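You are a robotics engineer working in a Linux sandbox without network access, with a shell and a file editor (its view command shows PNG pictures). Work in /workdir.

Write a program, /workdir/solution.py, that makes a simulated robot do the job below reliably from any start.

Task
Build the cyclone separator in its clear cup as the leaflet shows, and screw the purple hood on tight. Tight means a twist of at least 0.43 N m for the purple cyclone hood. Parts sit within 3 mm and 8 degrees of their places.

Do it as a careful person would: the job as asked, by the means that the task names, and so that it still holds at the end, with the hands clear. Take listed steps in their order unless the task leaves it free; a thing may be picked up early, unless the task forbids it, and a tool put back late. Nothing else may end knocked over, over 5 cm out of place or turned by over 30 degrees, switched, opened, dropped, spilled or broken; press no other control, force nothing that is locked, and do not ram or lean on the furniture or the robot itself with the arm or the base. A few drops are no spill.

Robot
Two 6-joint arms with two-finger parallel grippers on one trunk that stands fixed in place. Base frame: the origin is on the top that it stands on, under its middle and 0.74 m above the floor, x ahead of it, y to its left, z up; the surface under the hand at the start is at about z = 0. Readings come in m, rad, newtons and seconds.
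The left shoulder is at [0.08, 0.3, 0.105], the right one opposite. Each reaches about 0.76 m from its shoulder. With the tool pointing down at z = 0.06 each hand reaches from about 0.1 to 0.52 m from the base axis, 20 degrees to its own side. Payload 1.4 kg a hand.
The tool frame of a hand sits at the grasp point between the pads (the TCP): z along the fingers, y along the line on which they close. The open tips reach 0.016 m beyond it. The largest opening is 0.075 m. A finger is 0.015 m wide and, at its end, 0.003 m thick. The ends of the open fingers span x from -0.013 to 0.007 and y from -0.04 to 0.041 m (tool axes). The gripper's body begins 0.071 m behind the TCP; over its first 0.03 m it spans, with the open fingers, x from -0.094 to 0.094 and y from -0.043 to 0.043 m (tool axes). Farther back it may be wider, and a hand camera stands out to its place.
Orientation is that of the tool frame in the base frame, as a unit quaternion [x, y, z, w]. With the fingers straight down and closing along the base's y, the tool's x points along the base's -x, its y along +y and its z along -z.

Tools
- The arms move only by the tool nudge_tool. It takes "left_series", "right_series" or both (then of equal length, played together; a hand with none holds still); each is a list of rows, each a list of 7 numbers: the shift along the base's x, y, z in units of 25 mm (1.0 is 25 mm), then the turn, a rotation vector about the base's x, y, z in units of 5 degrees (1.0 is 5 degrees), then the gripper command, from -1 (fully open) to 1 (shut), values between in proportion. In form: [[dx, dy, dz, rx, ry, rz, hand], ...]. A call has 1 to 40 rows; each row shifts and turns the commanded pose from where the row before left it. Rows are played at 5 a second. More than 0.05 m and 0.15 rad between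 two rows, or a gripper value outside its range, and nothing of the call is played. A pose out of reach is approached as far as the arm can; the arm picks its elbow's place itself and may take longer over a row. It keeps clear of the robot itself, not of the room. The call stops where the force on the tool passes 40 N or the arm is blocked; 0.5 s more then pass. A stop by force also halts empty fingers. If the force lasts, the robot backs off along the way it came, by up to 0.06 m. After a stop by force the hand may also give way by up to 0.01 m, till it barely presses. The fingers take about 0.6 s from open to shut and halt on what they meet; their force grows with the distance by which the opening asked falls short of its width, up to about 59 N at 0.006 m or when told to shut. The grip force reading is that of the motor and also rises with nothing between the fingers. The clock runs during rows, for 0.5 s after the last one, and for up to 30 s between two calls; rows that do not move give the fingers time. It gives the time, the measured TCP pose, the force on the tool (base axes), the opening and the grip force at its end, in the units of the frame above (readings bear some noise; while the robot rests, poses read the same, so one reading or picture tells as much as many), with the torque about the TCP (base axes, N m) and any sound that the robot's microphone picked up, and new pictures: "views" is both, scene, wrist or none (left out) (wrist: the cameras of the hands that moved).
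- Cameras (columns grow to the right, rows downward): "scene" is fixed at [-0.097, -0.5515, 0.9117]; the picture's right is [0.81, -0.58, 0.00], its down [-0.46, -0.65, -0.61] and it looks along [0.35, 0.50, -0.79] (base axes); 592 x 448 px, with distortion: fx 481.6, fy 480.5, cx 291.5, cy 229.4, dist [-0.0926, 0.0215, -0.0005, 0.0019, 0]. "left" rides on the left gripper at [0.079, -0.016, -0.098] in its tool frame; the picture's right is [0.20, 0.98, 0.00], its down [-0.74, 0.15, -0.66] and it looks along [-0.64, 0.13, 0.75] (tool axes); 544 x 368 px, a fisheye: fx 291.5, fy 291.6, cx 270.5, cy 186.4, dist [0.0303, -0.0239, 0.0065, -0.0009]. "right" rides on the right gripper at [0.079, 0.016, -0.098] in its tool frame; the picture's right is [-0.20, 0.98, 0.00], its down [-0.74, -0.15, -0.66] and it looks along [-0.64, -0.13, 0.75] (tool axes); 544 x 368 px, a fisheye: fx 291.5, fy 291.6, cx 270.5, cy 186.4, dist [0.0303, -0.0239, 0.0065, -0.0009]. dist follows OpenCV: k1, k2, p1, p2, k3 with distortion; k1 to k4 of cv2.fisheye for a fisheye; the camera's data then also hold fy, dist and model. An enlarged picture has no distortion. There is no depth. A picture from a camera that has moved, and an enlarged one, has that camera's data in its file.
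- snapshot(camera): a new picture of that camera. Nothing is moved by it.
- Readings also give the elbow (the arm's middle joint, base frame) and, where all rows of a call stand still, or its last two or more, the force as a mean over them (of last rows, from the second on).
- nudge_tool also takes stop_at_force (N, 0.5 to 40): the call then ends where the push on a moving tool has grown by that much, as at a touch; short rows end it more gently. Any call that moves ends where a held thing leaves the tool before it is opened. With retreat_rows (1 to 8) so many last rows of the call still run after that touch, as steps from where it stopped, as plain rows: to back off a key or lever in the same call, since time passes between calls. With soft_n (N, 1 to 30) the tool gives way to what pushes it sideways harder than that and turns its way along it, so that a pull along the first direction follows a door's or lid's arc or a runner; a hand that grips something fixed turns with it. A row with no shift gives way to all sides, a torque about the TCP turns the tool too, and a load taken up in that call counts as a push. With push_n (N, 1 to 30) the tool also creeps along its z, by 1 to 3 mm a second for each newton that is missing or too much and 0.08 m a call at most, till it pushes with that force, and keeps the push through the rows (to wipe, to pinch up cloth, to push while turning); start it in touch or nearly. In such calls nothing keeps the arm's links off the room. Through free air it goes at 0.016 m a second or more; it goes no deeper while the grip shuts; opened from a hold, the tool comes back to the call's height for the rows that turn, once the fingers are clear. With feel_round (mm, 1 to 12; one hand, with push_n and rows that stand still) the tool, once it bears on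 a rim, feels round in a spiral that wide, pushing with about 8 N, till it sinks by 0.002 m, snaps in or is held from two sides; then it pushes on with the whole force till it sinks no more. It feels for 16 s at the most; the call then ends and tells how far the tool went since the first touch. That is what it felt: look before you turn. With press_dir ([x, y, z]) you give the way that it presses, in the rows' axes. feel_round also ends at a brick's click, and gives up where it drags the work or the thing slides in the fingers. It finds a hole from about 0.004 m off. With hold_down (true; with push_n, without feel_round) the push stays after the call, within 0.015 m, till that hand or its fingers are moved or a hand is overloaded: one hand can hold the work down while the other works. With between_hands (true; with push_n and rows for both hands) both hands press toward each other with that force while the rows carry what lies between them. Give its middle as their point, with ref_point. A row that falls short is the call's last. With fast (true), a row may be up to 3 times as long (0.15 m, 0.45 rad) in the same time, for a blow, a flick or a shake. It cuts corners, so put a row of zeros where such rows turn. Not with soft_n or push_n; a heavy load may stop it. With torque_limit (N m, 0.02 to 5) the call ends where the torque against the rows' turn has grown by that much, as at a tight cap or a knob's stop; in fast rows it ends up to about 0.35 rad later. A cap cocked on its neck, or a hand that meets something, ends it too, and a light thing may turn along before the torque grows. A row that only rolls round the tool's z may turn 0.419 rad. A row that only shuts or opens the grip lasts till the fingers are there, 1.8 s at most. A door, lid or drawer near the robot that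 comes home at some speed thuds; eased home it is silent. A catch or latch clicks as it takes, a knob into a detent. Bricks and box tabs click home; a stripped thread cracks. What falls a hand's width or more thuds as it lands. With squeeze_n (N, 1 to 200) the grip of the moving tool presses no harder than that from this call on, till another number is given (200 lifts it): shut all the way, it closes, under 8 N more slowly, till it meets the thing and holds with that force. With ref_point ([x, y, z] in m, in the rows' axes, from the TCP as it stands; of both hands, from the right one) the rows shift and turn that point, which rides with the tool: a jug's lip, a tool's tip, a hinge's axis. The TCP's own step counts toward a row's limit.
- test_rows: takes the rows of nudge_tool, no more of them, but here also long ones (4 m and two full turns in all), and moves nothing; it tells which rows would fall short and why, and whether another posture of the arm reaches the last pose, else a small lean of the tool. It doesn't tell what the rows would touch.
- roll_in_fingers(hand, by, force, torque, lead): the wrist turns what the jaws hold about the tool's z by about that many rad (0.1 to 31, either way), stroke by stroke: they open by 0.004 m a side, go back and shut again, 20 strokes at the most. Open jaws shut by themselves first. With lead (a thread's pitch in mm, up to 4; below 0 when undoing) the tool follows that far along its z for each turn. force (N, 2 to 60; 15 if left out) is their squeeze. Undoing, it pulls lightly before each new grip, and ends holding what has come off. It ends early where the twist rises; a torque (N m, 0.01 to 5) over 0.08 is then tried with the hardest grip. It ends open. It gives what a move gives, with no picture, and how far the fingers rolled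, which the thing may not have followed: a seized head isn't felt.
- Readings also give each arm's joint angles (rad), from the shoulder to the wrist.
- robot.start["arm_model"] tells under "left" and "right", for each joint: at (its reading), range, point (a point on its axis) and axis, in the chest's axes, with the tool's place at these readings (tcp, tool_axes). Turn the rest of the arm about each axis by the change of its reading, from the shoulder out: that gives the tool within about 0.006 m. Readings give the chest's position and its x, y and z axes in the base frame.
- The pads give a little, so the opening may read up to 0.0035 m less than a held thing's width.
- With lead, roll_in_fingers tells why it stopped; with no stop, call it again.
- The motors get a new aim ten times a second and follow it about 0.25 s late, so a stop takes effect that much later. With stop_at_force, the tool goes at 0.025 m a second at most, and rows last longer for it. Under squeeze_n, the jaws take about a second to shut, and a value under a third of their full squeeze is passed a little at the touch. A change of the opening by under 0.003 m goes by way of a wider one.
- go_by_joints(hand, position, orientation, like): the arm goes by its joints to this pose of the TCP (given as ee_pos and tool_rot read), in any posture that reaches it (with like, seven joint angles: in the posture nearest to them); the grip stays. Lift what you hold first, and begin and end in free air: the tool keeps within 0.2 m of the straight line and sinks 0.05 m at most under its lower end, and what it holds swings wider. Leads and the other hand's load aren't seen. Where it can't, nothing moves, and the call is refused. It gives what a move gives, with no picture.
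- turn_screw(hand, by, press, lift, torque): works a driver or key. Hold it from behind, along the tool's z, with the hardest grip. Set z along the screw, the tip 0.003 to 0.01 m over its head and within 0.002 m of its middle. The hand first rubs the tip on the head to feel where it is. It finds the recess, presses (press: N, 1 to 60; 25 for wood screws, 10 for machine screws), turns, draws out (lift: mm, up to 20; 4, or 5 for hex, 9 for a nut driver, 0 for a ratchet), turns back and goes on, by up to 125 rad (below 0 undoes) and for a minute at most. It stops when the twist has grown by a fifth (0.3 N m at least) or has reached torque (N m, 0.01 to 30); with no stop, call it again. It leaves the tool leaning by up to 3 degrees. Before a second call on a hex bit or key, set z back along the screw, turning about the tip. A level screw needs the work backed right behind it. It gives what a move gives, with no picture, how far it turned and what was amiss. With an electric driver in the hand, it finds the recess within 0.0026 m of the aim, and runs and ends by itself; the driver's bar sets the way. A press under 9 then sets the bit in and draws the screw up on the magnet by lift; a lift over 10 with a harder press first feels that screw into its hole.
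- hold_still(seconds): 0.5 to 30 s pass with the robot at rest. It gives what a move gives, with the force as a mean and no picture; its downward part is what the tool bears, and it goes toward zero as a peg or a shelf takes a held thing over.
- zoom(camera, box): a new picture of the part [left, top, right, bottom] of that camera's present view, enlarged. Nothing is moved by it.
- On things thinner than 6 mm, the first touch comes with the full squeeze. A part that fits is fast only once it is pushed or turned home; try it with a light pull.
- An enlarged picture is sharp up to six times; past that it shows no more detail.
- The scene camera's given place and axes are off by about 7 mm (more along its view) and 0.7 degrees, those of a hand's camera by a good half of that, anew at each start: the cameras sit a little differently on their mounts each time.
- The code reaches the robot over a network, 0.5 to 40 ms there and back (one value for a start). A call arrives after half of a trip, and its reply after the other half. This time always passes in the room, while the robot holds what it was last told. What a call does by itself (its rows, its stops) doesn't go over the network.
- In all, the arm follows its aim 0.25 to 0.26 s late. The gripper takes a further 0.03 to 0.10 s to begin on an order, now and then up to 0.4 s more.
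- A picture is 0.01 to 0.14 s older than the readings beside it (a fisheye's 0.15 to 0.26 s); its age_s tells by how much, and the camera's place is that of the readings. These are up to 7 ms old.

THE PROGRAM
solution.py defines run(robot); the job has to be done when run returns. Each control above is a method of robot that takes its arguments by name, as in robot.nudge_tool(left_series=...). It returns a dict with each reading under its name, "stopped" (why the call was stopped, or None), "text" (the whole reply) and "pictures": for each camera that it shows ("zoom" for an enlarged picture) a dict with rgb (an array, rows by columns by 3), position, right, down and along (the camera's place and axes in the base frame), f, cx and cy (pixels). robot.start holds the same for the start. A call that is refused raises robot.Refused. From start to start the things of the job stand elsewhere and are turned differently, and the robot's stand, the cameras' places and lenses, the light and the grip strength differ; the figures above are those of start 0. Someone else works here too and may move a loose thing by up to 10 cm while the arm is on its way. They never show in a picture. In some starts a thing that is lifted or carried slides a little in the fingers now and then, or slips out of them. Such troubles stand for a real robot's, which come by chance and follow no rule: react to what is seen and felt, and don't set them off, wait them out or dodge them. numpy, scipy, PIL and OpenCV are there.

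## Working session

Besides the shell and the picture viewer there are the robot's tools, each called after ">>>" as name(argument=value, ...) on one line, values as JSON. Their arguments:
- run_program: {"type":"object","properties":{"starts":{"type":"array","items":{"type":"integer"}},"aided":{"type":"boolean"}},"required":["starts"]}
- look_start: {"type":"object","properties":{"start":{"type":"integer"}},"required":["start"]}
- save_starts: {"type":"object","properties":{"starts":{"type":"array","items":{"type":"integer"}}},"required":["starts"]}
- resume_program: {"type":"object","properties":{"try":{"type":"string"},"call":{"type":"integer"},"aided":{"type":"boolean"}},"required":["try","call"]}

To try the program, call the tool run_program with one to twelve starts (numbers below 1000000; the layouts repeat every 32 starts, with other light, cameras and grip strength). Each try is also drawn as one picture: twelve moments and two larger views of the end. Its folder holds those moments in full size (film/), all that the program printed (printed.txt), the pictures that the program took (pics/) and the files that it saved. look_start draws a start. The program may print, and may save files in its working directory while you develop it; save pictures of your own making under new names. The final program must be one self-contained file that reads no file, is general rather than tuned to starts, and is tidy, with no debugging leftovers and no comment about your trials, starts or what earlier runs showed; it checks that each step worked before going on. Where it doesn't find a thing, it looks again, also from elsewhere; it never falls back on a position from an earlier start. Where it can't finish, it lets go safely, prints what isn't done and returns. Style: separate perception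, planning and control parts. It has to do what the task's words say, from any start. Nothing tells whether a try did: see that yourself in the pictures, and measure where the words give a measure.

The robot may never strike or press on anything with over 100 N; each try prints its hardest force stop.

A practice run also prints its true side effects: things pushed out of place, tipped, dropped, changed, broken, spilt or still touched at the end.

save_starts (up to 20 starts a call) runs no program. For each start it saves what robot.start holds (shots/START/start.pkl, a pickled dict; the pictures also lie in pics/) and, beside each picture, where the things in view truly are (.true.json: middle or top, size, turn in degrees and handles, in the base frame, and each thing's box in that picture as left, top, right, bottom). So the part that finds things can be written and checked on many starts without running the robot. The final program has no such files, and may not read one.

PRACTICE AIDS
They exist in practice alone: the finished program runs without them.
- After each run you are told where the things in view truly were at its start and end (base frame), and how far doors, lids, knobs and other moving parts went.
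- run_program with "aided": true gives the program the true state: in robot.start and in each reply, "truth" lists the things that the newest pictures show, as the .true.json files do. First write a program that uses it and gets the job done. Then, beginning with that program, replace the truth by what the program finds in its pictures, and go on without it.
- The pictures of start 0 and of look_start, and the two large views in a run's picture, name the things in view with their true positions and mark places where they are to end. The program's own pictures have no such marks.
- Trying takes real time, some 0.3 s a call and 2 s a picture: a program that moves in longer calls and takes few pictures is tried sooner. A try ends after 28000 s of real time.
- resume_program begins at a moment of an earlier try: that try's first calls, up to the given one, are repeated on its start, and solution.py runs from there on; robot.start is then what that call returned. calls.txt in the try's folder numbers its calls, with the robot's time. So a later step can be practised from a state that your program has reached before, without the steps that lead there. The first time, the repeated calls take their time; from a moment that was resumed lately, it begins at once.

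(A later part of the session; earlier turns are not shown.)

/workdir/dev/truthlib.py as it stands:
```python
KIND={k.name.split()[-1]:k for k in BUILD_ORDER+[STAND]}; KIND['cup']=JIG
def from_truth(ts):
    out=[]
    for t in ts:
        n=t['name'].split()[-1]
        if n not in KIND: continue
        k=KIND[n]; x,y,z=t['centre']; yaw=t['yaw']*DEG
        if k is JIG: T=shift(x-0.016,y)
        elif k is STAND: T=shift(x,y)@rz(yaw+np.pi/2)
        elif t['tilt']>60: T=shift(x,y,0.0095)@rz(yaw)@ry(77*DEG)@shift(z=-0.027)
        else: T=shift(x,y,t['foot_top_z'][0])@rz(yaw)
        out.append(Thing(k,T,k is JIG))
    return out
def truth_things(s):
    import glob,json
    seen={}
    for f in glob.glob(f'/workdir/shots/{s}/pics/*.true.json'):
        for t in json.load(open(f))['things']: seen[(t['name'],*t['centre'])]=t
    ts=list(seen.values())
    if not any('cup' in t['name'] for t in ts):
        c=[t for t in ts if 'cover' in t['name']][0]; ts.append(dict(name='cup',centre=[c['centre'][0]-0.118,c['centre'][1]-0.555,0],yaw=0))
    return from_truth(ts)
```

```bash
cd /workdir; cat src/f_scouting.py; cat dev/wrap.py; cat dev/digest.py; cat notes.sh
```

```text
# =============================================================================
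# The job: what is known of the bench
# =============================================================================

SEARCH_ORDER = [STAND, HOOD, SKIRT, DISC, CONE, DECK, SHROUD, CARTRIDGE, TUBE]
BEFORE_THE_ROBOT = ((0.3, 0.0), 0.2, 0.5)


class Bench:
    """The things that have been found, and the spots where parts may go."""

    def __init__(self):
        self.things, self.jig = [], None
        self.robot_base = np.eye(4)

    @property
    def surroundings(self):
        fixtures = [Thing(MAST, self.robot_base)]
        fixtures += [Thing(ARM_FOOT, self.robot_base @ shift(*BASE * (1, side, 0)))
                     for side in SIDE.values()]
        if self.jig:
            fixtures += [Thing(zone, self.jig.pose) for zone in (LEAFLET_ZONE, NEIGHBOUR_ZONES)]
        return fixtures

    @property
    def obstacles(self):
        return self.things + self.surroundings

    @property
    def region(self):
        """The centre and half sizes of the area in which parts may lie."""
        return (0.3, place(self.jig.pose)[1]), 0.32, 0.46

    @property
    def assembly(self):
        return [thing for thing in self.things if thing.fixed]

    def loose(self, kind):
        return [thing for thing in self.things if thing.kind is kind and not thing.fixed]

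    def but(self, *things):
        return [thing for thing in self.things if thing not in things]

    def missing(self):
        """How many of each kind have not been found."""
        lacking = {kind: max(1, BUILD_ORDER.count(kind)) - sum(t.kind is kind for t in self.things)
                   for kind in SEARCH_ORDER}
        return {kind: count for kind, count in lacking.items() if count > 0}

    def free(self, points, radius, things):
        return np.min([thing.distance(points * (1, 1, 0) + (0, 0, 0.008)) for thing in things], 0) > radius

    def seats(self, kind):
        """The places in the assembly that are open to a part of this kind."""
        decks = [thing.pose for thing in self.assembly if thing.kind is DECK]
        axis = decks[0] if kind in (CONE, DISC) else self.jig.pose @ rz(np.pi / 2)
        axis = levelled(axis, kind.seat * MM)
        poses = [axis @ shift(*hole) for hole in circle(HOLE_CIRCLE, 6)] if kind is CONE else [axis]
        taken = [place(thing.pose) for thing in self.assembly if thing.kind is kind]
        return [Spot(pose, (kind.entry - kind.seat) * MM, (kind.clear - kind.seat) * MM, True,
                     kind.period) for pose in poses
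                if all(norm(place(pose) - other) > 0.015 for other in taken)]

    def stopovers(self, thing, count=12):
        """Spots nearby where the part may be put down, to be gripped anew."""
        kind, others = thing.kind, self.but(thing) + self.surroundings
        points = table_points((0.32, place(self.jig.pose)[1]), 0.2, 0.36, 0.04)
        points = points[self.free(points, kind.shape.size + 0.025, others)]
        points = points[np.argsort(norm(points - thing.middle, axis=1))]
        spots = [Spot(shift(*point)) for point in points[::len(points) // count + 1]]
        if kind is CONE:
            spots = [Spot(stand.pose @ shift(x * MM, y * MM, 0.013), 0.027, 0.045)
                     for stand in self.loose(STAND) for x, y, _, _ in STAND_HOLES]
            spots = [spot for spot in spots if all(
                norm(place(spot.pose) - place(cone.pose)) > 0.015 for cone in self.loose(CONE))]
        if tilt(thing.pose) > 45 * DEG:
            spots += [Spot(pose) for point in points[:12:6]
                      for pose in resting_poses(kind, point, True)[::3]]
        return spots


# =============================================================================
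# The job: taking pictures
# =============================================================================

class Eyes:
    """Takes pictures, and knows where their cameras were and what the robot covers."""

    def __init__(self, link, arms, bench):
        self.link, self.arms, self.bench = link, arms, bench
        self.first_pictures = link.readings["pictures"]
        self.scene_pose = reported_pose(self.first_pictures["scene"])
        self.table_tints = {}

    def pose(self, camera):
        arm = self.arms.get(camera)
        return arm.model.camera(arm.joints) if arm else self.scene_pose

    def view(self, camera, picture):
        covers = [moved_balls(self.bench.robot_base, balls) for balls in MAST_COVERS]
        for name, arm in self.arms.items():
            margin = 0.008 if name != camera else 0.0005 if arm.calibration.done else 0.004
            groups = arm_covers(arm.model, arm.joints, arm.width, margin)
            covers += groups[:-1] if name == camera else groups
        view = View(picture, self.pose(camera), covers)
        view.table_tint = self.table_tints.get(camera)
        return view

    def wide(self, camera):
        view = self.view(camera, self.link.call("snapshot", camera=camera)["pictures"][camera])
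        tint = view.measure_table(table_points(*BEFORE_THE_ROBOT, 0.012))
        if tint is not None:
            view.table_tint = self.table_tints[camera] = tint
        return view

    def zoom(self, camera, box):
        return self.view(camera, self.link.call("zoom", camera=camera, box=box)["pictures"]["zoom"])

    def close(self, camera, points):
        """An enlarged view of the points."""
        lens = Lens(self.first_pictures[camera])
        return self.zoom(camera, lens.box_round(apply(inv(self.pose(camera)), points), 75))

    def tiles(self, region):
        """Enlarged views of the scene camera that together show the region."""
        whole = View(self.first_pictures["scene"], self.scene_pose, [])
        points = table_points(*region, 0.02) + (0, 0, 0.025)
        pixels = whole.project(points[whole.shows(points)])
        if not len(pixels):
            return []
        picture = np.array([whole.lens.width, whole.lens.height])
        size = picture * np.clip(whole.scale(points.mean(0)) / 1000, 1 / 6, 1)
        low = np.minimum(pixels.min(0) - 0.05 * size, picture - size).clip(0)
        high = np.minimum(pixels.max(0) - 0.95 * size, picture - size).clip(low)
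        counts = np.ceil((high - low) / (0.9 * size)).astype(int) + 1
        corners = np.c_[tuple(grid(*map(np.linspace, low, high, counts)))]
        return [self.zoom("scene", [int(value) for value in (*corner, *(corner + size))])
                for corner in corners
                if (np.abs(pixels - corner - size / 2) < 0.45 * size).all(1).sum() > 10]

    def scene_past(self, arm, joints):
        """What the scene camera would show with the arm in that posture."""
        return View(self.first_pictures["scene"], self.scene_pose,
                    arm_covers(arm.model, joints, FULL_OPENING, 0))

    def would_show(self, arm, postures, points):
        """Which points the hand camera would show well, from each posture."""
        covers = arm_covers(arm.model, arm.joints, FULL_OPENING, 0.006)[4:-1]
        now = View(self.first_pictures[arm.name], self.pose(arm.name), covers)
        alike = apply(now.pose @ inv(arm.model.camera(postures)), points)
        return now.shows(alike) & now.lens.inside(now.project(alike), 25) & (now.scale(alike) > 600)


# =============================================================================
# The job: finding the things and keeping track of them
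# =============================================================================

class Scout:
    """Looks for things with all three cameras, and checks on them as the work goes on."""

    def __init__(self, arms, bench, eyes, mover):
        self.arms, self.bench, self.eyes, self.mover = arms, bench, eyes, mover

    def survey(self):
        self.find_jig()
        views = self.eyes.tiles(self.bench.region)
        for arm in sorted(self.arms.values(),
                          key=lambda arm: -norm(arm.model.foot - self.bench.jig.middle)):
            views += self.calibrate(arm)
        ready = [arm for arm in self.arms.values() if arm.calibration.done]
        if not ready:
            raise Trouble("no hand camera could make out the jig")
        drift = [place(arm.model.tool(arm.home) - forward(arm.side, arm.home)) for arm in ready]
        self.bench.robot_base = shift(*np.mean(drift, 0)[:2])
        self.search(views)

    def find_jig(self):
        """Finds the jig, from which all places are then counted."""
        points = table_points(*BEFORE_THE_ROBOT, 0.02)
        hidden = {name: np.ones(len(points)) for name in self.arms}
        for _ in range(4):
            for name, arm in self.arms.items():
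                postures = parkings(arm.side)
                covered = np.array([~self.eyes.scene_past(arm, joints).shows(points)
                                    for joints in postures])
                best = (covered @ hidden[name] + 0.01 * hidden[name].sum() * np.arange(4)).argmin()
                hidden[name] *= 1 + 9 * covered[best]
                arm.parking = postures[best]
                self.mover.park(arm)
            self.eyes.wide("scene")
            for jig in find(self.eyes.tiles(BEFORE_THE_ROBOT), JIG, 1, BEFORE_THE_ROBOT, []):
                jig = Thing(JIG, levelled(jig.pose), fixed=True)
                view = self.eyes.close("scene", jig.hull)
                pose, fit = measure_camera(view, jig, 0.5, SCENE_CAMERA_DOUBT)
                if fit.support > SURE - 0.1:
                    self.eyes.scene_pose, self.bench.jig, self.bench.things = pose, jig, [jig]
                    return
        raise Trouble("the jig with the cup was not found")

    def calibrate(self, arm, wanted=6):
        """Sights the jig from several postures; gives the wide views that were taken."""
        jig, calibration = self.bench.jig, arm.calibration
        postures = lookouts(self.mover.space(arm, high=True))
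        shown = self.eyes.would_show(arm, postures, apply(jig.pose, JIG.dabs)).mean(1)
        postures, shown, views = postures[shown > 0.8], shown[shown > 0.8], []
        for _ in range(min(2 * wanted, len(postures))):
            away = norm(place(arm.model.camera(postures)) - jig.middle, axis=1)
            worth = (calibration.gain(postures) + 8 * shown - 10 * away
                     - 0.5 * np.abs(postures - arm.joints).max(1))
            shown[worth.argmax()] = -np.inf
            try:
                self.mover.travel(arm, postures[worth.argmax()], FULL_OPENING)
            except Trouble:
                continue
            views += self.sight_jig(arm)
            if len(views) >= wanted:
                calibration.tcp = measure_tcp(views, arm.model.nominal_mount)
                calibration.solve()
                if calibration.done:
                    break
        return views

    def sight_jig(self, arm):
        jig, calibration = self.bench.jig, arm.calibration
        wide = self.eyes.wide(arm.name)
        for doubt in sorted({np.clip(3 * calibration.doubt(arm.joints), 2, 9), 9}):
            pose, fit = measure_camera(wide, jig, doubt, HAND_CAMERA_DOUBT)
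            if fit.support > SURE - 0.1:
                close = self.eyes.close(arm.name, apply(wide.pose @ inv(pose), jig.hull))
                close.pose = pose
                wide.pose, fit = measure_camera(close, jig, 0.5, HAND_CAMERA_DOUBT)
                if fit.support > SURE - 0.05:
                    calibration.add(arm.joints, wide.pose, fit.information)
                    return [wide]
        return []

    def search(self, views, region=None, looks=8):
        """Finds the missing things, looking with the hands where the views show nothing."""
        bench, region = self.bench, region or self.bench.region
        points = table_points(*region, 0.025) + (0, 0, 0.02)
        weights = np.ones(len(points))
        for look in range(looks + 1):
            for kind, count in bench.missing().items():
                bench.things += find(views, kind, count, region, bench.obstacles)
            if not bench.missing() or look == looks:
                return
            weights *= bench.free(points, 0.005, bench.obstacles)
            for view in views:
                weights[view.unhidden(points, bench.things)] *= 0.2
            views, looked_at = self.look_at(points, weights / (weights.sum() + 1e-12))
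            weights[looked_at] *= 0.5

    def look_at(self, points, weights):
        """Views from the posture that shows most of the weighted points, and those points."""
        options = []
        for name in self.mover.spaces():
            arm = self.arms[name]
            postures = lookouts(self.mover.space(arm, high=True))
            shown = self.eyes.would_show(arm, postures, points)
            worth = shown @ weights * (1.5 if arm is self.mover.active else 1)
            options += [(worth[i], arm, postures[i], shown[i]) for i in np.argsort(-worth)[:4]]
        for _, arm, posture, shown in sorted(options, key=lambda option: -option[0]):
            try:
                self.mover.travel(arm, posture, FULL_OPENING)
            except Trouble:
                continue
            return [self.eyes.wide(arm.name)], shown
        raise Trouble("neither hand can look round")

    def follow_moves(self, views):
        """Finds loose things again that the views no longer show at their places."""
        for thing in self.bench.things:
            others = self.bench.but(thing)
            if not thing.fixed and has_left(views, thing, others):
                for moved in find(views, thing.kind, 1, (thing.middle, 0.12, 0.12),
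                                  others + self.bench.surroundings):
                    thing.pose = moved.pose

    def update(self, kind):
        """Brings the bench up to date before a part of this kind is fetched."""
        views = self.eyes.tiles(self.bench.region)
        self.follow_moves(views)
        if self.bench.missing():
            if self.mover.active:
                views.append(self.eyes.wide(self.mover.active.name))
            self.search(views, looks=8 if kind in self.bench.missing() else 0)
        if not self.bench.loose(kind):
            raise Trouble("it was not found")

    def confirm(self, arm, thing):
        """Measures a part that the hand is about to grip; Trouble if it has been moved."""
        others, expected = self.bench.but(thing), thing.middle
        wide = self.eyes.wide(arm.name)
        view = self.eyes.close(arm.name, np.vstack([thing.hull + 0.012, thing.hull - 0.012]))
        fit = measure_loose(view, thing, others)
        if fit.support < SURE or has_left([view], thing.at(fit.pose), others):
            self.bench.things.remove(thing)
            self.search([wide, *self.eyes.tiles((expected, 0.15, 0.15))], (expected, 0.13, 0.13), 2)
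            raise Trouble("it is no longer where it was seen")
        thing.pose = fit.pose
        if norm(thing.middle - expected) > 0.012:
            raise Trouble("it has been moved")

    def check_grip(self, arm):
        """Measures how the part sits in the fingers."""
        if not arm.holds(arm.load.thing.kind):
            raise Trouble("it has slipped from the fingers")
        view = self.eyes.close(arm.name, arm.held.hull)
        fit = measure_held(view, arm.held, self.bench.but(arm.load.thing), arm.tool)
        if fit.support > SURE - 0.1:
            arm.load.pose = inv(arm.tool) @ fit.pose

    def apparent(self, arm, spot, part):
        """The spot's pose as the hand camera sees it, with the view that shows it."""
        if not spot.final:
            return spot.pose, self.eyes.close(arm.name, part.hull)
        assembly = self.bench.assembly
        view = self.eyes.close(arm.name, np.vstack([part.hull, *(t.hull for t in assembly[-7:])]))
        loose = [thing for thing in self.bench.things if not thing.fixed]
        others = [part] + [thing for thing in loose if norm(thing.middle - part.middle) > 1e-6
                           and not (arm.load and thing is arm.load.thing)]
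        return measure_assembly(view, assembly, others).motion @ spot.pose, view


# ============================ development logging ============================
import pickle,io,os,time,traceback,builtins
class DEV:
    log=[]; views=[]; truth=[]; job=None; t0=time.time(); notes=[]; moves=[]
def note(*a):
    s='%6.1f '%(DEV.job.arms['left'].link.readings['clock'] if DEV.job else 0)+' '.join(str(x) for x in a)
    with open('notes.txt','a') as f: f.write(s+'\n')
def print(*a):
    note('PRINT',*a); builtins.print(*a)
class _P(pickle.Pickler):
    def persistent_id(s,o):
        if isinstance(o,Kind): return ('kind',o.name)
        if isinstance(o,View) and hasattr(o,'num'): return ('view',o.num,o.pose.tolist(),None if o.table_tint is None else list(o.table_tint))
        if isinstance(o,Thing): return ('thing',o.kind.name,o.pose.tolist(),o.fixed)
        if isinstance(o,Fit): return ('fit',o.pose.tolist(),o.motion.tolist(),float(o.support),o.count,o.information.tolist())
def _dump(o):
    b=io.BytesIO(); _P(b).dump(o); return b.getvalue()
def _append(name,o):
    with open(name,'ab') as f: pickle.dump(o,f)
def _r(v,k=1): return '['+' '.join('%.*f'%(k,x) for x in np.ravel(v))+']'
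def _true_pose(t):
    n=t['name'].split()[-1]; k=KIND.get(n)
    if k is None or 'centre' not in t: return None
    return k,np.array(t['centre']),t
def _vs_truth(thing):
    j=DEV.job.bench.jig
    if j is None or DEV.true_jig is None: return ''
    W=DEV.true_jig@inv(j.pose); m=apply(W,thing.middle[None])[0]
    c=[x for x in map(_true_pose,DEV.truth) if x and x[0] is thing.kind]
    if not c: return 'no truth'
    k,p,t=min(c,key=lambda x:norm(x[1]-m))
    s='err%s tilt %.1f/%s'%(_r((m-p)*1000),tilt(thing.pose)/DEG,t['tilt'])
    if k.period: s+=' yaw %.1f'%(wrap(heading(W@thing.pose)-t['yaw']*DEG-(np.pi/2 if k is STAND else 0),k.period)/DEG)
    return s+' true%s'%_r(p*1000,0)
DEV.true_jig=None
KIND={k.name.split()[-1]:k for k in BUILD_ORDER+[STAND]}
_call=Link.call
def _logged_call(self,control,**a):
    r=_call(self,control,**a)
    if r.get('truth'):
        DEV.truth=r['truth']
        for t in r['truth']:
            if t['name'].endswith('cup') and DEV.true_jig is None: DEV.true_jig=shift(t['centre'][0]-0.016,t['centre'][1])
    if control=='test_rows' and 'every row is in reach' not in r['text']: note('  test_rows:',r['text'][:260].replace('\n',' '))
    if control=='nudge_tool':
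        extra=[l for l in r['text'].split('\n') if not l.startswith(('left','right','chest','clock','truth','head'))]
        if extra: note('  >>',str(extra)[:300])
    return r
Link.call=_logged_call
_view=Eyes.view
def _logged_view(self,camera,picture):
    v=_view(self,camera,picture); v.num=len(DEV.views); DEV.views.append(None)
    os.makedirs('dbg',exist_ok=True); cv2.imwrite('dbg/%03d.png'%v.num,picture['rgb'][...,::-1],[cv2.IMWRITE_PNG_COMPRESSION,1]); cv2.imwrite('dbg/%03dc.png'%v.num,v.covered)
    _append('views.pkl',dict(num=v.num,camera=camera,meta={k:x for k,x in picture.items() if k!='rgb'},truth=DEV.truth,pose=v.pose,clock=self.link.readings['clock'],
        arms={h:dict(joints=a.joints,readout=a.readout,trend=a.trend,errors=a.model.errors,mount=a.model.nominal_mount,width=a.width,force=a.read('ft_force')) for h,a in self.arms.items()}))
    return v
Eyes.view=_logged_view
def _wrap(name):
    f=globals()[name]
    def g(*a):
        blob=_dump(a); t=time.process_time(); r=f(*a); t=time.process_time()-t
        n=len(DEV.log); DEV.log.append(None); j=DEV.job.bench.jig
        _append('log.pkl',dict(n=n,name=name,args=blob,result=_dump(r),jig=None if j is None else j.pose,true_jig=DEV.true_jig))
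        vs=a[0] if isinstance(a[0],list) else [a[0]]; tag='#%d %s v%s %.1fs'%(n,name,vs[-1].num if vs else None,t)
        if name=='find': note(tag,a[1].name,len(r),'of',a[2],*[_r(x.middle*1000,0) for x in r])
        elif name=='has_left':
            if r: note(tag,a[1].kind.name,'LEFT')
        elif name=='measure_camera': note(tag,'reach %.1f sup %.2f n %d'%(a[2],r[1].support,r[1].count),_r(mmdeg(gap(r[0],a[0].pose))))
        elif name=='measure_tcp': note(tag,None if r is None else _r((r-place(inv(a[1])))*1000))
        elif name=='measure_assembly': note(tag,'sup %.2f n %d'%(r.support,r.count),'top moves',_r((a[1][-1].at(r.motion@a[1][-1].pose).middle-a[1][-1].middle)*1000),_r(mmdeg(gap(r.motion,np.eye(4)))[3:]))
        else: note(tag,a[1].kind.name.split()[-1],'sup %.2f n %d'%(r.support,r.count),'moved',_r(mmdeg(gap(r.pose,a[1].pose))),_vs_truth(a[1].at(r.pose)))
        return r
    globals()[name]=g
def mmdeg(v): return np.asarray(v)*np.repeat([1000,1/DEG],3)
for _n in 'find has_left measure_camera measure_tcp measure_assembly measure_loose measure_held measure_seated'.split(): _wrap(_n)
_follow=Arm.follow
def _logged_follow(self,corners,speed,touching=False):
    q0,a0,t0,l0=self.readout,self.aim,self.trend.copy(),self.lags.copy()
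    try: _follow(self,corners,speed,touching)
    finally:
        T=self.model.tool(np.array(corners[-1]))
        _append('moves.pkl',dict(arm=self.name,q0=q0,aim0=a0,trend0=t0,lags=l0,corners=np.array(corners),speed=speed,touching=touching,q=self.readout,aim=self.aim,trend=self.trend,load=self.load.thing.kind.name if self.load else None))
        note('   %s v%.2f%s at'%(self.name[0],speed,'T' if touching else ''),_r(place(self.tool)*1000,0),'err',_r(mmdeg(gap(self.tool,T))),'F',_r(self.read('ft_force'),0),'Mz %.2f'%self.read('moment')[2],'w %.1f'%(self.width*1000))
Arm.follow=_logged_follow
def _trace(cls,name,after=None):
    f=getattr(cls,name)
    def g(self,*a):
        t=time.time(); r=f(self,*a); note('== %s %.0fs real %.0f'%(name,time.time()-t,time.time()-DEV.t0),after(self,a,r) if after else ''); return r
    setattr(cls,name,g)
def _move(s,a,m):
    arm=s.arms[m.hand]; q=arm.model.solve(m.thing.pose@m.grip); u=arm.model.solve(m.spot.pose@m.grip_at_spot)
    return '%s %s cost %.1f pitch %.0f final %s'%(m.thing.kind.name.upper(),m.hand,m.cost,np.degrees(np.arcsin(-m.grip[2,0])),m.spot.final)+_r(q/DEG,0)+_r(u/DEG,0)
_trace(Job,'choose_move',_move)
_trace(Scout,'calibrate',lambda s,a,r:_r(a[0].model.errors/np.r_[[DEG]*6,[MM]*3,[DEG]*3,[MM]*3,[DEG]*3])+' resid '+' '.join('%.1f'%(norm(apply(a[0].model.camera(q)@inv(c),s.bench.jig.middle[None])[0]-s.bench.jig.middle)*1000) for q,c,_ in a[0].calibration.sightings))
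def _surveyed(s,a,r):
    seen={}
    for v in _load('views.pkl'):
        for t in v['truth']: seen[(t['name'],*t['centre'])]=t
    DEV.truth=list(seen.values())
    return 'base '+_r(place(s.bench.robot_base)*1000)+(' true offset '+_r(mmdeg(gap(s.bench.jig.pose,DEV.true_jig))) if DEV.true_jig is not None else '')+''.join('\n         %s %s'%(t.kind.name.split()[-1],_vs_truth(t)) for t in s.bench.things[1:])
def _load(name):
    out=[]
    with open(name,'rb') as f:
        while True:
            try: out.append(pickle.load(f))
            except EOFError: return out
_trace(Scout,'survey',_surveyed)
_trace(Job,'lower',lambda s,a,r:str(r)+' z %.1f'%((place(a[0].held.pose)[2]-place(a[2])[2])*1000))
_init=Job.__init__
def _job_init(self,robot): _init(self,robot); DEV.job=self
Job.__init__=_job_init
_run=run
def run(robot):
    try: _run(robot)
    except Exception: print(traceback.format_exc()[-1200:])
    note('END real %.0f'%(time.time()-DEV.t0)); builtins.print('end; to do:',len(DEV.job.to_do),'real %.0f'%(time.time()-DEV.t0))
"""one-screen summary of dev runs"""
import sys,glob,re
for d in [d for n in sys.argv[1:] for d in sorted(glob.glob('/workdir/runs/%03d_start%s'%(int(n.split('.')[0]),n.split('.')[1] if '.' in n else '*')))]:
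    L=open(d+'/notes.txt').read().split('\n'); print('#####',d.split('/')[-1])
    cur=''; 
    for l in L:
        t=l.split(); 
        if len(t)<2 or 'head pan' in l: continue
        s=None
        if '== calibrate' in l: s='cal resid '+l.split('resid')[1]
        elif '== survey' in l: s=' '.join(t[:1]+t[2:])
        elif l.startswith('         ') and 'err' in l:
            e=[abs(float(x)) for x in re.search(r'err\[(.*?)\]',l).group(1).split()]
            if max(e)>8: s=l.strip()
        elif 'choose_move' in l: m=re.search(r'(\w+) (left|right) cost (\S+) pitch (\S+) final (\w)',l); print(cur) if cur else 0; cur='%s %s %s c%s p%s%s'%(t[0],m.group(1),m.group(2)[0],m.group(3),m.group(4),'' if m.group(5)=='T' else ' STOPOVER')
        elif re.search('measure_(loose|held|seated|assembly)',l):
            m=re.search(r'#(\d+) measure_(\w).* sup (\S+)',l); e=re.search(r'err\[(.*?)\]',l); mv=re.search(r'move[ds] \[(.*?)\]',l)
            mv=[float(x) for x in mv.group(1).split()]; big=max(map(abs,mv[:3]))
            cur+=' |%s%s'%(m.group(2),m.group(3)[1:4])
            em=max(abs(float(x)) for x in e.group(1).split()) if e else 0
            if float(m.group(3))<0.52 and m.group(2)!='a' or em>3.5 or big>(6 if m.group(2)=='l' else 3): cur+='(#%s mv%s err%s)'%(m.group(1),mv,'['+e.group(1)+']' if e else '')
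            if m.group(2)=='s': tr=re.search(r'true\[(.*?)\]',l); cur+=' '+(tr.group(1) if tr else '')
        elif '== lower' in l: cur+=' |%s z%s'%(t[-3][0],t[-1])
        elif re.search('PRINT|>>|END|LEFT',l): s=l.strip()[:220]
        elif 'test_rows' in l: cur+='^'
        if s:
            if cur: print(cur); cur=''
            print(s)
    mz=[re.search(r'Mz (\S+)',l).group(1) for l in L if 'v0.20T' in l]; print('Mz',len(mz),' '.join(mz[-8:]))
#!/bin/bash
# notes.sh RUN.START from to : all note lines between two sim times
f=$(ls -d /workdir/runs/$(printf %03d ${1%.*})_start${1#*.})/notes.txt
awk -v a=$2 -v b=$3 '$1+0>=a && $1+0<=b' $f | grep -v "head pan" | sed 's/measure_//; s/ [0-9.]*s / /; s/ real / r/' | tr -s ' ' | cut -c1-${4:-170}
```

```bash
cd /workdir; grep -h "test_rows" runs/025_start*/notes.txt | sed 's/^ *[0-9.]* *//' | sed 's/[0-9]\+\(\.[0-9]\+\)\?/N/g' | sort | uniq -c | sort -rn | head -12; grep -h "test_rows" runs/025_start*/notes.txt | grep -v "other arm" | head -8; python3 dev/digest.py 25.34 25.36 | cut -c1-200
```

```text
    109 test_rows: left hand would fall short: row N (row N: the arm would meet the other arm; short by N m and N rad; no clear posture reaches the last pose from here; it does with the tool turned by [-N, N, -N] rad about the base axes)
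     14 test_rows: left hand would fall short: row N (row N: the arm would meet the other arm; short by N m and N rad; no clear posture reaches the last pose from here)
     13 test_rows: left hand would fall short: row N, N, N, N (row N: joint N at its end (N is at the shoulder); short by N m and N rad; no clear posture reaches the last pose from here; it does with the tool turned by [-N, N, -N] rad about the base axes)
     12 test_rows: right hand would fall short: row N (row N: the arm would meet the other arm; short by N m and N rad; no clear posture reaches the last pose from here; it does with the tool turned by [N, -N, -N] rad about the base axes)
     10 test_rows: left hand would fall short: row N, N, N, N (row N: joint N at its end (N is at the shoulder); short by N m and N rad; another posture of the arm reaches the last pose)
      8 test_rows: right hand would fall short: row N (row N: the arm would meet the other arm; short by N m and N rad; no clear posture reaches the last pose from here)
      8 test_rows: left hand would fall short: row N, N, N, N (row N: joint N at its end (N is at the shoulder); short by N m and N rad; no clear posture reaches the last pose from here)
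      6 test_rows: right hand would fall short: row N (row N: the arm would meet the other arm; short by N m and N rad; no clear posture reaches the last pose from here; it does with the tool turned by [N, -N, N] rad about the base axes)
      4 test_rows: left hand would fall short: row N (row N: the arm would meet the other arm; short by N m and N rad; no clear posture reaches the last pose from here; it does with the tool turned by [N, -N, N] rad about the base axes)
      3 test_rows: right hand would fall short: row N, N, N (row N: the arm would meet the other arm; short by N m and N rad; another posture of the arm reaches the last pose)
      3 test_rows: right hand would fall short: row N (row N: the arm would meet the other arm; short by N m and N rad; no clear posture reaches the last pose from here; it does with the tool turned by [N, N, N] rad about the base axes)
      3 test_rows: left hand would fall short: row N (row N: the arm would meet the other arm; short by N m and N rad; no clear posture reaches the last pose from here; it does with the tool turned by [-N, -N, -N] rad about the base axes)
 386.9   test_rows: left hand would fall short: row 1, 2, 3, 4 (row 1: joint 4 at its end (1 is at the shoulder); short by 0.668 m and 1.763 rad; no clear posture reaches the last pose from here; it does with the tool turned by [-0.209, 0.105, -0.14] rad about the base axes)
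 386.9   test_rows: left hand would fall short: row 1, 2, 3, 4 (row 1: joint 4 at its end (1 is at the shoulder); short by 0.67 m and 1.588 rad; no clear posture reaches the last pose from here; it does with the tool turned by [-0.192, 0.087, -0.157] rad about the base axes)
 386.9   test_rows: left hand would fall short: row 1, 2, 3, 4 (row 1: joint 4 at its end (1 is at the shoulder); short by 0.667 m and 1.571 rad; no clear posture reaches the last pose from here; it does with the tool turned by [-0.209, 0.105, -0.14] rad about the base axes)
 386.9   test_rows: left hand would fall short: row 1, 2, 3, 4 (row 1: joint 4 at its end (1 is at the shoulder); short by 0.669 m and 1.972 rad; no clear posture reaches the last pose from here; it does with the tool turned by [-0.209, 0.105, -0.14] rad about the base axes)
 386.9   test_rows: left hand would fall short: row 1, 2, 3, 4 (row 1: joint 4 at its end (1 is at the shoulder); short by 0.673 m and 1.972 rad; no clear posture reaches the last pose from here; it does with the tool turned by [-0.192, 0.087, -0.157] rad about the base axes)
 386.9   test_rows: left hand would fall short: row 1, 2, 3, 4 (row 1: joint 4 at its end (1 is at the shoulder); short by 0.672 m and 1.78 rad; no clear posture reaches the last pose from here; it does with the tool turned by [-0.175, 0.087, -0.175] rad about the base axes)
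 386.9   test_rows: left hand would fall short: row 1, 2, 3, 4 (row 1: joint 4 at its end (1 is at the shoulder); short by 0.672 m and 1.588 rad; no clear posture reaches the last pose from here; it does with the tool turned by [-0.175, 0.087, -0.175] rad about the base axes)
 386.9   test_rows: left hand would fall short: row 1, 2, 3, 4 (row 1: joint 4 at its end (1 is at the shoulder); short by 0.675 m and 1.99 rad; no clear posture reaches the last pose from here; it does with the tool turned by [-0.175, 0.087, -0.175] rad about the base axes)
##### 025_start34
cal resid  0.8 1.7 1.4 0.7 0.8 0.5
cal resid  0.5 1.0 0.4 0.8 0.6 1.0
71.8 survey 117s real 121 base [11.2 -8.3 0.0] true offset [12.2 -8.7 0.0 0.0 0.0 0.3]
71.8 TUBE r c0.0 p20 |l.79 |h.77 |h.81 |a.71 |T z-0.0 |a.70 |s.82 292 -85 48
97.5 SKIRT r c0.4 p20 |l.80 |h.81 |h.82 |a.71 |T z-0.4 |a.68 |s.80 293 -85 59^^^^^^^^^^^^
122.8 SHROUD r c0.8 p20 |l.73 |h.76 |h.75 |a.67 |T z-0.5 |a.69 |s.71 292 -85 84^^^^^^^^^^^^
145.3 PRINT The white cone deck: neither hand can get at it.
^^^^^^^^^^^^
150.1 PRINT The white cone deck: neither hand can get at it.
^^^^^^^^^^^^
154.3 PRINT The white cone deck: neither hand can get at it.
^^^^^^^^^^^^
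158.4 PRINT The white cone deck: neither hand can get at it.
^^^^^^^^^^^^
160.7 PRINT The white cone deck: neither hand can get at it.
^^^^^^^^^^^^
163.2 PRINT The white cone deck: neither hand can get at it.
^^^^^^^^^^^^
165.8 PRINT The white cone deck: neither hand can get at it.
^^^^^^^^^^^^
168.2 PRINT The white cone deck: neither hand can get at it.
170.5 PRINT Stopped: the white cone deck could not be put in its place. Not done: white cone deck, yellow cyclone cone, blue vortex disc, small pleated cartridge, purple cyclone hood; the hood is not 
174.7 END real 344
Mz 0 
##### 025_start36
^^^
cal resid  1.0 0.4 1.7 0.9 2.6 1.8
cal resid  1.2 0.8 1.8 0.9 0.8 1.1
62.0 survey 112s real 117 base [7.0 7.9 0.0] true offset [7.8 7.1 0.0 0.0 0.0 0.5]
62.0 TUBE r c0.5 p20 |l.71 |h.64 |h.78 |a.63 |T z-0.3 |a.65 |s.78 292 -34 48^^^^^^^^^^^^
91.3 SKIRT r c2.6 p40 |l.79 |h.78 |h.80 |a.54 |T z-0.1 |a.63 |s.75 293 -33 59
119.5 SHROUD l c0.3 p20 |l.72 |h.75 |h.75 |a.65 |T z2.1 |a.60 |s.72 292 -35 84
148.6 DECK l c0.3 p20 |l.81 |h.75 |h.74 |a.60 |T z-0.3 |a.57 |s.81 293 -36 102
172.0 CONE l c0.2 p25 |l.68 |h.66 |h.66 |a.58 |T z-0.9 |a.59 |s.77 262 -19 95
196.7 CONE l c0.4 p25 |l.68 |h.63 |h.65 |a.61 |T z0.4 |a.64 |s.81 324 -53 95^^^^^^^^^^^^
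224.7 CONE l c2.8 p40 |l.69 |h.70(#158 mv[3.0, 0.8, 0.8, -0.0, -0.5, -0.0] err[-0.9 -1.2 -5.4]) |h.69 |a.57 |T z-0.2 |a.63 |s.81 290 -1 95
254.1 CONE r c1.0 p40 |l.71 |h.69 |h.61 |a.53 |T z0.1 |a.53 |s.72 260 -53 95
290.2 CONE r c8.1 p55 |l.74 |h.81
301.5 PRINT The yellow cyclone cone: it cannot be put in as it is held.
 |h.83 |T z-1.8 |s.72 178 -162 37
327.2 CONE r c8.4 p35 |l.65 |h.68 |h.69 |a.53 |T z-0.8 |a.51 |s.71 292 -70 95
358.2 CONE r c10.8 p10 |l.70 |h.63 |h.62 |a.56 |T z0.7 |a.54 |s.78 321 -17 95
388.5 DISC r c0.2 p20 |l.73 |h.69 |h.68 |a.60 |T z-0.4 |a.61 |s.69 291 -35 131
412.1 CARTRIDGE r c0.1 p20 |l.67 |h.65 |h.66 |a.64 |T z0.6 |a.64 |s.68 291 -34 141
436.8 HOOD r c0.7 p25 |l.56 |h.54 |h.51(#239 mv[-0.0, -0.2, 0.0, -0.2, 0.1, 0.0] err[0.1 0.1 0.9]) |a.82 |T z0.4 |a.00 |s.58 292 -35 138
551.8 END real 1622
Mz 24 0.12 0.15 0.06 0.05 0.08 0.11 0.32 0.69
```

```bash
cd /workdir; grep -h "test_rows" runs/02[2-5]_start*/notes.txt | grep -v "other arm" | grep -v "at its end" | cut -c1-200 | head -8; ls runs/025_start35; cat dev/lib.py | head -60; python3 dev/digest.py 25.33 | cut -c1-220
```

```text
 397.2   test_rows: right hand would fall short: row 1 (row 1: the arm would meet the robot's body; short by 0.046 m and 0.733 rad; another posture of the arm reaches the last pose)
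 414.4   test_rows: right hand would fall short: row 1, 2, 3, 4 (row 1: the arm would meet the robot's body; short by 0.031 m and 0.681 rad; another posture of the arm reaches the last pose)
  16.2   test_rows: left hand would fall short: row 5, 6, 7 (row 5: the arm would meet the robot's body; short by 0.006 m and 0.017 rad; no clear posture reaches the last pose from here; it does with 
  16.2   test_rows: left hand would fall short: row 6, 7 (row 6: the arm would meet the robot's body; short by 0.046 m and 0.122 rad; no clear posture reaches the last pose from here; it does with the
  16.2   test_rows: left hand would fall short: row 7 (row 7: the arm would meet the robot's body; short by 0.038 m and 0.0 rad; no clear posture reaches the last pose from here; it does with the tool
calls.txt
dbg
film
film.png
log.pkl
moves.pkl
notes.txt
pics
printed.txt
solution.py
views.pkl
import sys,json,glob,pickle,time,os
for f in sorted(glob.glob('/workdir/src/[a-g]*.py')): exec(compile(open(f).read(),f,'exec'))
np.set_printoptions(precision=3,suppress=True,linewidth=170)
exec(open('/workdir/dev/truthlib.py').read())
def draw(view,things,others=(),scale=1.5,col=(0,255,0),im=None,mask=True):
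    if im is None:
        im=view.picture['rgb'].copy()
        if mask: im[view.covered>0]=im[view.covered>0]*0.7+np.array([70,0,0])
        im=cv2.resize(im,None,fx=scale,fy=scale,interpolation=cv2.INTER_CUBIC)
    if things:
        for u,v in Outline(view,things,others).pixels: cv2.circle(im,(int(((u+.5)*scale-.5)*16),int(((v+.5)*scale-.5)*16)),10,col,-1,cv2.LINE_AA,4)
    return im
def tile(ims,cols,path='/tmp/m.png',scale=1):
    ims=[cv2.resize(i,None,fx=scale,fy=scale,interpolation=cv2.INTER_AREA) for i in ims] if scale!=1 else ims
    h=max(i.shape[0] for i in ims); w=max(i.shape[1] for i in ims); M=np.zeros((h*((len(ims)+cols-1)//cols),w*cols,3),np.uint8)
    for k,i in enumerate(ims): M[k//cols*h:k//cols*h+i.shape[0],k%cols*w:k%cols*w+i.shape[1]]=i
    cv2.imwrite(path,M[...,::-1])
def label(im,t): im=im.copy(); cv2.putText(im,t,(5,18),0,0.55,(0,0,0),3); cv2.putText(im,t,(5,18),0,0.55,(255,255,0),1); return im
def nominal(h):
    s=SIDE[h]; return frame([[0.2028*s,0.9792,0],[-0.7385,0.153*s,-0.657],[-0.643,0.1333*s,0.754]],(0.079,-0.016*s,-0.098))
def q6(r,h): return np.array(r[h+'_joint angles'])[[0,1,3,4,5,6]]
def mmdeg(v): return np.round(np.asarray(v)*np.repeat([1000,1/DEG],3),1)
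import io
KINDS={k.name:k for k in list(globals().values()) if isinstance(k,Kind)}
def _loadall(name):
    out=[]
    if not os.path.exists(name): return out
    with open(name,'rb') as f:
        while True:
            try: out.append(pickle.load(f))
            except EOFError: return out
class Run:
    def __init__(s,n):
        n=str(n).split('.')+['*']; s.dir=sorted(glob.glob('/workdir/runs/%03d_start%s'%(int(n[0]),n[1])))[-1]; s.views=_loadall(s.dir+'/views.pkl'); s.log=_loadall(s.dir+'/log.pkl'); s.cache={}
        s.jig=next((e['jig'] for e in s.log if e['jig'] is not None),None); s.true_jig=s.log[-1]['true_jig'] if s.log else None
    @property
    def moves(s): return _loadall(s.dir+'/moves.pkl')
    def view(s,n,pose=None,tint=None):
        m=s.views[n]; v=View(dict(m['meta'],rgb=cv2.imread(s.dir+'/dbg/%03d.png'%n)[...,::-1].copy()),m['pose'] if pose is None else np.array(pose),[])
        v.covered=cv2.imread(s.dir+'/dbg/%03dc.png'%n,0); v.table_tint=None if tint is None else np.array(tint); v.num=n; v.info=m; return v
    def un(s,blob):
        things={}
        class U(pickle.Unpickler):
            def persistent_load(u,p):
                if p[0]=='kind': return KINDS[p[1]]
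                if p[0]=='view': return s.view(*p[1:])
                if p[0]=='thing': return things.setdefault(str(p),Thing(KINDS[p[1]],np.array(p[2]),p[3]))
                if p[0]=='fit': return Fit(np.array(p[1]),np.array(p[2]),p[3],p[4],np.array(p[5]))
        return U(io.BytesIO(blob)).load()
    def call(s,n): e=s.log[n]; return e['name'],s.un(e['args']),s.un(e['result'])
    def truth(s,vnum):
        "true things of a view, in the program's world"
        W=s.jig@inv(s.true_jig); return [t.at(W@t.pose) for t in from_truth(s.views[vnum]['truth'])]
    def picture(s,n,scale=1,again=False):
        name,a,r=s.call(n)
        if again: r=globals()[name](*a)
        v=a[0][-1] if isinstance(a[0],list) else a[0]
        if name=='measure_camera': v.pose=r[0]; return label(draw(v,[a[1]],scale=scale),'#%d %.2f'%(n,r[1].support))
        if name=='measure_assembly': return label(draw(v,[t.at(r.motion@t.pose) for t in a[1]],a[2],scale=scale),'#%d %.2f'%(n,r.support))
        im=draw(v,[a[1]],a[2],scale=scale,col=(255,0,0))
##### 025_start33
cal resid  1.9 0.7 1.3 2.4 0.6 1.0
cal resid  1.9 0.9 1.6 0.9 1.0 2.9
64.9 survey 116s real 120 base [-7.6 14.1 0.0] true offset [-7.2 13.8 0.0 0.0 0.0 0.1]
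^^^^
64.9 TUBE l c0.8 p20 |l.76 |h.75 |h.83 |a.74 |T z0.8 |a.72 |s.84 292 65 48
93.1 SKIRT l c0.2 p20 |l.82 |h.83 |h.82 |a.76 |T z0.4 |a.73 |s.79 291 65 59
118.4 SHROUD l c0.1 p20 |l.75 |h.76 |h.77 |a.77 |T z-0.4 |a.73 |s.75 292 65 84
140.8 DECK l c0.4 p20 |l.81 |h.77 |h.75 |a.66 |T z-0.8 |a.63 |s.80 292 66 102
165.0 CONE l c0.1 p25 |l.69
176.3   >> ['stopped in row 5 (left hand): the held thing left the tool; the commanded pose is now the measured one']
176.3 PRINT The yellow cyclone cone: the left arm was stopped: stopped in row 5 (left hand): the held thing left the tool; the commanded pose is now the measured one.
180.1 CONE l c0.2 p25 |l.69 |h.65 |h.65 |a.74 |T z-1.5 |a.62 |s.82 324 47 95
206.1 CONE l c0.2 p20 |l.68 |h.65 |h.66 |a.66 |T z-1.1 |a.68 |s.80 263 83 95^^^^^^
233.5 CONE l c1.6 p25 |l.69 |h.68 |h.68(#171 mv[-0.2, -0.6, -11.8, 0.7, -0.9, -0.0] err[-1.9 -1.3 0.7]) |a.62 |T z-1.0 |a.66 |s.82 263 47 95
268.5 PRINT The yellow cyclone cone: it does not sit right.
^^^^^^^^^^^
270.9 CONE l c5.6 p20 |l.74 |h.66 |h.63 |a.63 |T z-0.2 |a.65 |s.82 323 82 95
300.3 CONE l c7.7 p30 |l.70 |h.69
312.8 PRINT The yellow cyclone cone: it cannot be put in as it is held.
 |h.63 |T z-2.0 |s.66 258 -178 37
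330.4 CONE l c8.3 p35 |l.67 |h.65 |h.68 |a.63 |T z-1.0 |a.59 |s.73 293 102 95
361.1 CONE r c15.0 p45 |l.74
383.2 PRINT The yellow cyclone cone: the fingers closed to 30 mm.
^^^^^^^^^
386.9 CONE r c12.5 p35 |l.61 |h.66
397.2 PRINT The yellow cyclone cone: it cannot be put in as it is held.
^ |h.72 |T z-0.6 |s.63 257 -180 37^^^^^^^^^^^
414.4 CONE r c12.2 p35 |l.66 |h.69 |h.65 |a.50 |T z0.9 |a.59 |s.75 293 31 95
441.5 CONE r c13.1 p50 |l.87
458.1 PRINT The yellow cyclone cone: the fingers closed to 30 mm.
463.6 PRINT Stopped: the right arm fell short. Not done: yellow cyclone cone, blue vortex disc, small pleated cartridge, purple cyclone hood; the hood is not screwed tight.
470.0 END real 975
Mz 0 
```

```bash
cd /workdir; ./notes.sh 25.33 165 182 200; echo; ./notes.sh 25.33 240 269 200; tail -5 runs/025_start33/printed.txt; cat runs/025_start33/calls.txt | sed -n 1,3p | cut -c1-200
```

```text
 165.0 l v0.06 at [270 94 161] err [0.5 -0.7 2.5 -0.4 -0.4 -0.0] F [-1 -1 -1] Mz -0.03 w 25.5
 165.0 #113 assembly v100 sup 0.63 n 962 top moves [-0.2 0.9 1.2] [-0.3 0.3 -0.1]
 165.0 #114 seated v100 deck sup 0.80 n 472 moved [-0.0 -0.1 0.1 0.1 -0.3 0.1] err[-0.0 -0.3 1.3] tilt 0.1/0 yaw 0.0 true[292 66 102]
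 165.0 == choose_move r317 YELLOW CYCLONE CONE left cost 0.1 pitch 25 final True[72 9 111 34 87 0][43 4 101 49 88 2]
 169.4 l v0.20 at [162 -20 96] err [1.3 -1.0 -2.1 0.3 -0.1 0.2] F [-0 1 1] Mz -0.01 w 46.1
 169.4 #125 loose v111 cone sup 0.69 n 373 moved [-0.4 -0.5 -1.0 0.2 0.3 0.0] err[-0.5 -0.9 -0.8] tilt 0.3/0 true[175 -56 27]
 171.3 l v0.06 at [165 -37 58] err [-0.0 0.4 1.2 -0.2 0.1 -0.1] F [-0 0 0] Mz 0.01 w 46.1
 176.3 >> ['stopped in row 5 (left hand): the held thing left the tool; the commanded pose is now the measured one']
 176.3 l v0.06 at [164 -37 82] err [-0.5 -0.3 1.3 -0.1 -0.1 -0.1] F [-0 0 -0] Mz 0.00 w 0.4
 176.3 PRINT The yellow cyclone cone: the left arm was stopped: stopped in row 5 (left hand): the held thing left the tool; the commanded pose is now the measured one.
 180.1 l v0.06 at [161 -19 124] err [0.8 -0.4 1.8 -0.4 -0.3 0.1] F [0 -0 -1] Mz -0.02 w 11.0
 180.1 #136 find v121 yellow cyclone cone 1 of 1 [167 -44 27]
 180.1 == choose_move r342 YELLOW CYCLONE CONE left cost 0.2 pitch 25 final True[72 9 111 33 87 0][43 4 101 49 88 2]

 243.7 l v0.06 at [371 -33 78] err [0.1 -0.3 -1.7 0.1 0.1 0.0] F [-1 0 -1] Mz 0.03 w 22.8
 243.7 #170 held v154 cone sup 0.68 n 277 moved [-1.4 1.2 1.1 -1.1 0.2 0.0] err[-1.8 0.3 2.7] tilt 1.0/1 true[385 -48 49]
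 251.2 l v0.15 at [255 66 194] err [1.0 -2.9 1.2 -0.2 0.2 0.1] F [0 0 1] Mz -0.01 w 22.1
 252.7 l v0.06 at [258 64 157] err [0.4 -1.2 -1.6 -0.1 0.3 0.0] F [0 0 1] Mz -0.04 w 22.1
 252.7 #171 held v155 cone sup 0.68 n 309 moved [-0.2 -0.6 -11.8 0.7 -0.9 -0.0] err[-1.9 -1.3 0.7] tilt 0.8/0 true[263 46 118]
 252.7 #172 assembly v156 sup 0.62 n 839 top moves [0.4 -0.5 1.8] [0.0 0.1 -0.2]
 254.5 l v0.03 at [259 67 168] err [-0.4 1.1 -0.3 0.4 0.0 -0.0] F [-1 1 -1] Mz 0.03 w 22.1
 255.5 l v0.03 at [261 64 169] err [2.4 -1.5 1.2 -0.4 -0.2 0.1] F [0 -1 1] Mz -0.03 w 22.1
 256.4 l v0.03 at [261 66 168] err [2.1 0.1 0.2 -0.0 -0.4 0.3] F [3 -1 2] Mz 0.01 w 22.1
 257.4 l v0.03 at [259 67 168] err [0.5 0.9 0.3 0.1 -0.1 -0.2] F [1 -1 0] Mz 0.00 w 22.1
 258.7 l v0.03T at [258 66 157] err [-0.7 0.3 0.7 0.4 0.2 -0.4] F [2 -1 0] Mz -0.05 w 22.1
 260.2 l v0.03T at [258 66 144] err [-0.8 0.1 1.9 0.3 0.1 -0.5] F [2 -1 1] Mz 0.01 w 22.1
 261.8 l v0.03T at [258 66 135] err [-1.3 0.4 6.4 -0.5 0.3 -0.0] F [1 0 3] Mz -0.06 w 22.1
 262.7 l v0.03 at [259 65 135] err [0.2 -1.1 1.6 -0.5 0.2 0.0] F [-2 2 -1] Mz -0.04 w 22.1
 263.6 l v0.03 at [259 65 134] err [-0.3 -0.7 0.9 -0.3 0.2 0.0] F [1 1 2] Mz -0.03 w 22.1
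 264.6 l v0.03 at [259 65 134] err [-0.3 -0.7 0.9 -0.3 0.2 0.0] F [0 -0 3] Mz -0.05 w 22.1
 264.6 == lower r514 True z -1.0
 268.5 l v0.06 at [258 65 179] err [-0.7 -0.1 -0.2 -0.2 -0.0 -0.0] F [-2 0 -1] Mz -0.03 w 33.3
 268.5 #173 assembly v157 sup 0.66 n 665 top moves [0.4 -0.0 2.2] [0.1 0.1 -0.2]
 268.5 #174 seated v157 cone sup 0.82 n 86 moved [-0.2 -2.6 -2.0 -1.0 -0.4 0.0] err[-1.6 -2.3 0.2] tilt 1.0/0 true[263 47 95]
 268.5 PRINT The yellow cyclone cone: it does not sit right.
The yellow cyclone cone: the fingers closed to 30 mm.
The yellow cyclone cone: it cannot be put in as it is held.
The yellow cyclone cone: the fingers closed to 30 mm.
Stopped: the right arm fell short. Not done: yellow cyclone cone, blue vortex disc, small pleated cartridge, purple cyclone hood; the hood is not screwed tight.
end; to do: 4 real 975
1 2.1 s nudge_tool
2 2.9 s go_by_joints
3 5.0 s nudge_tool
```

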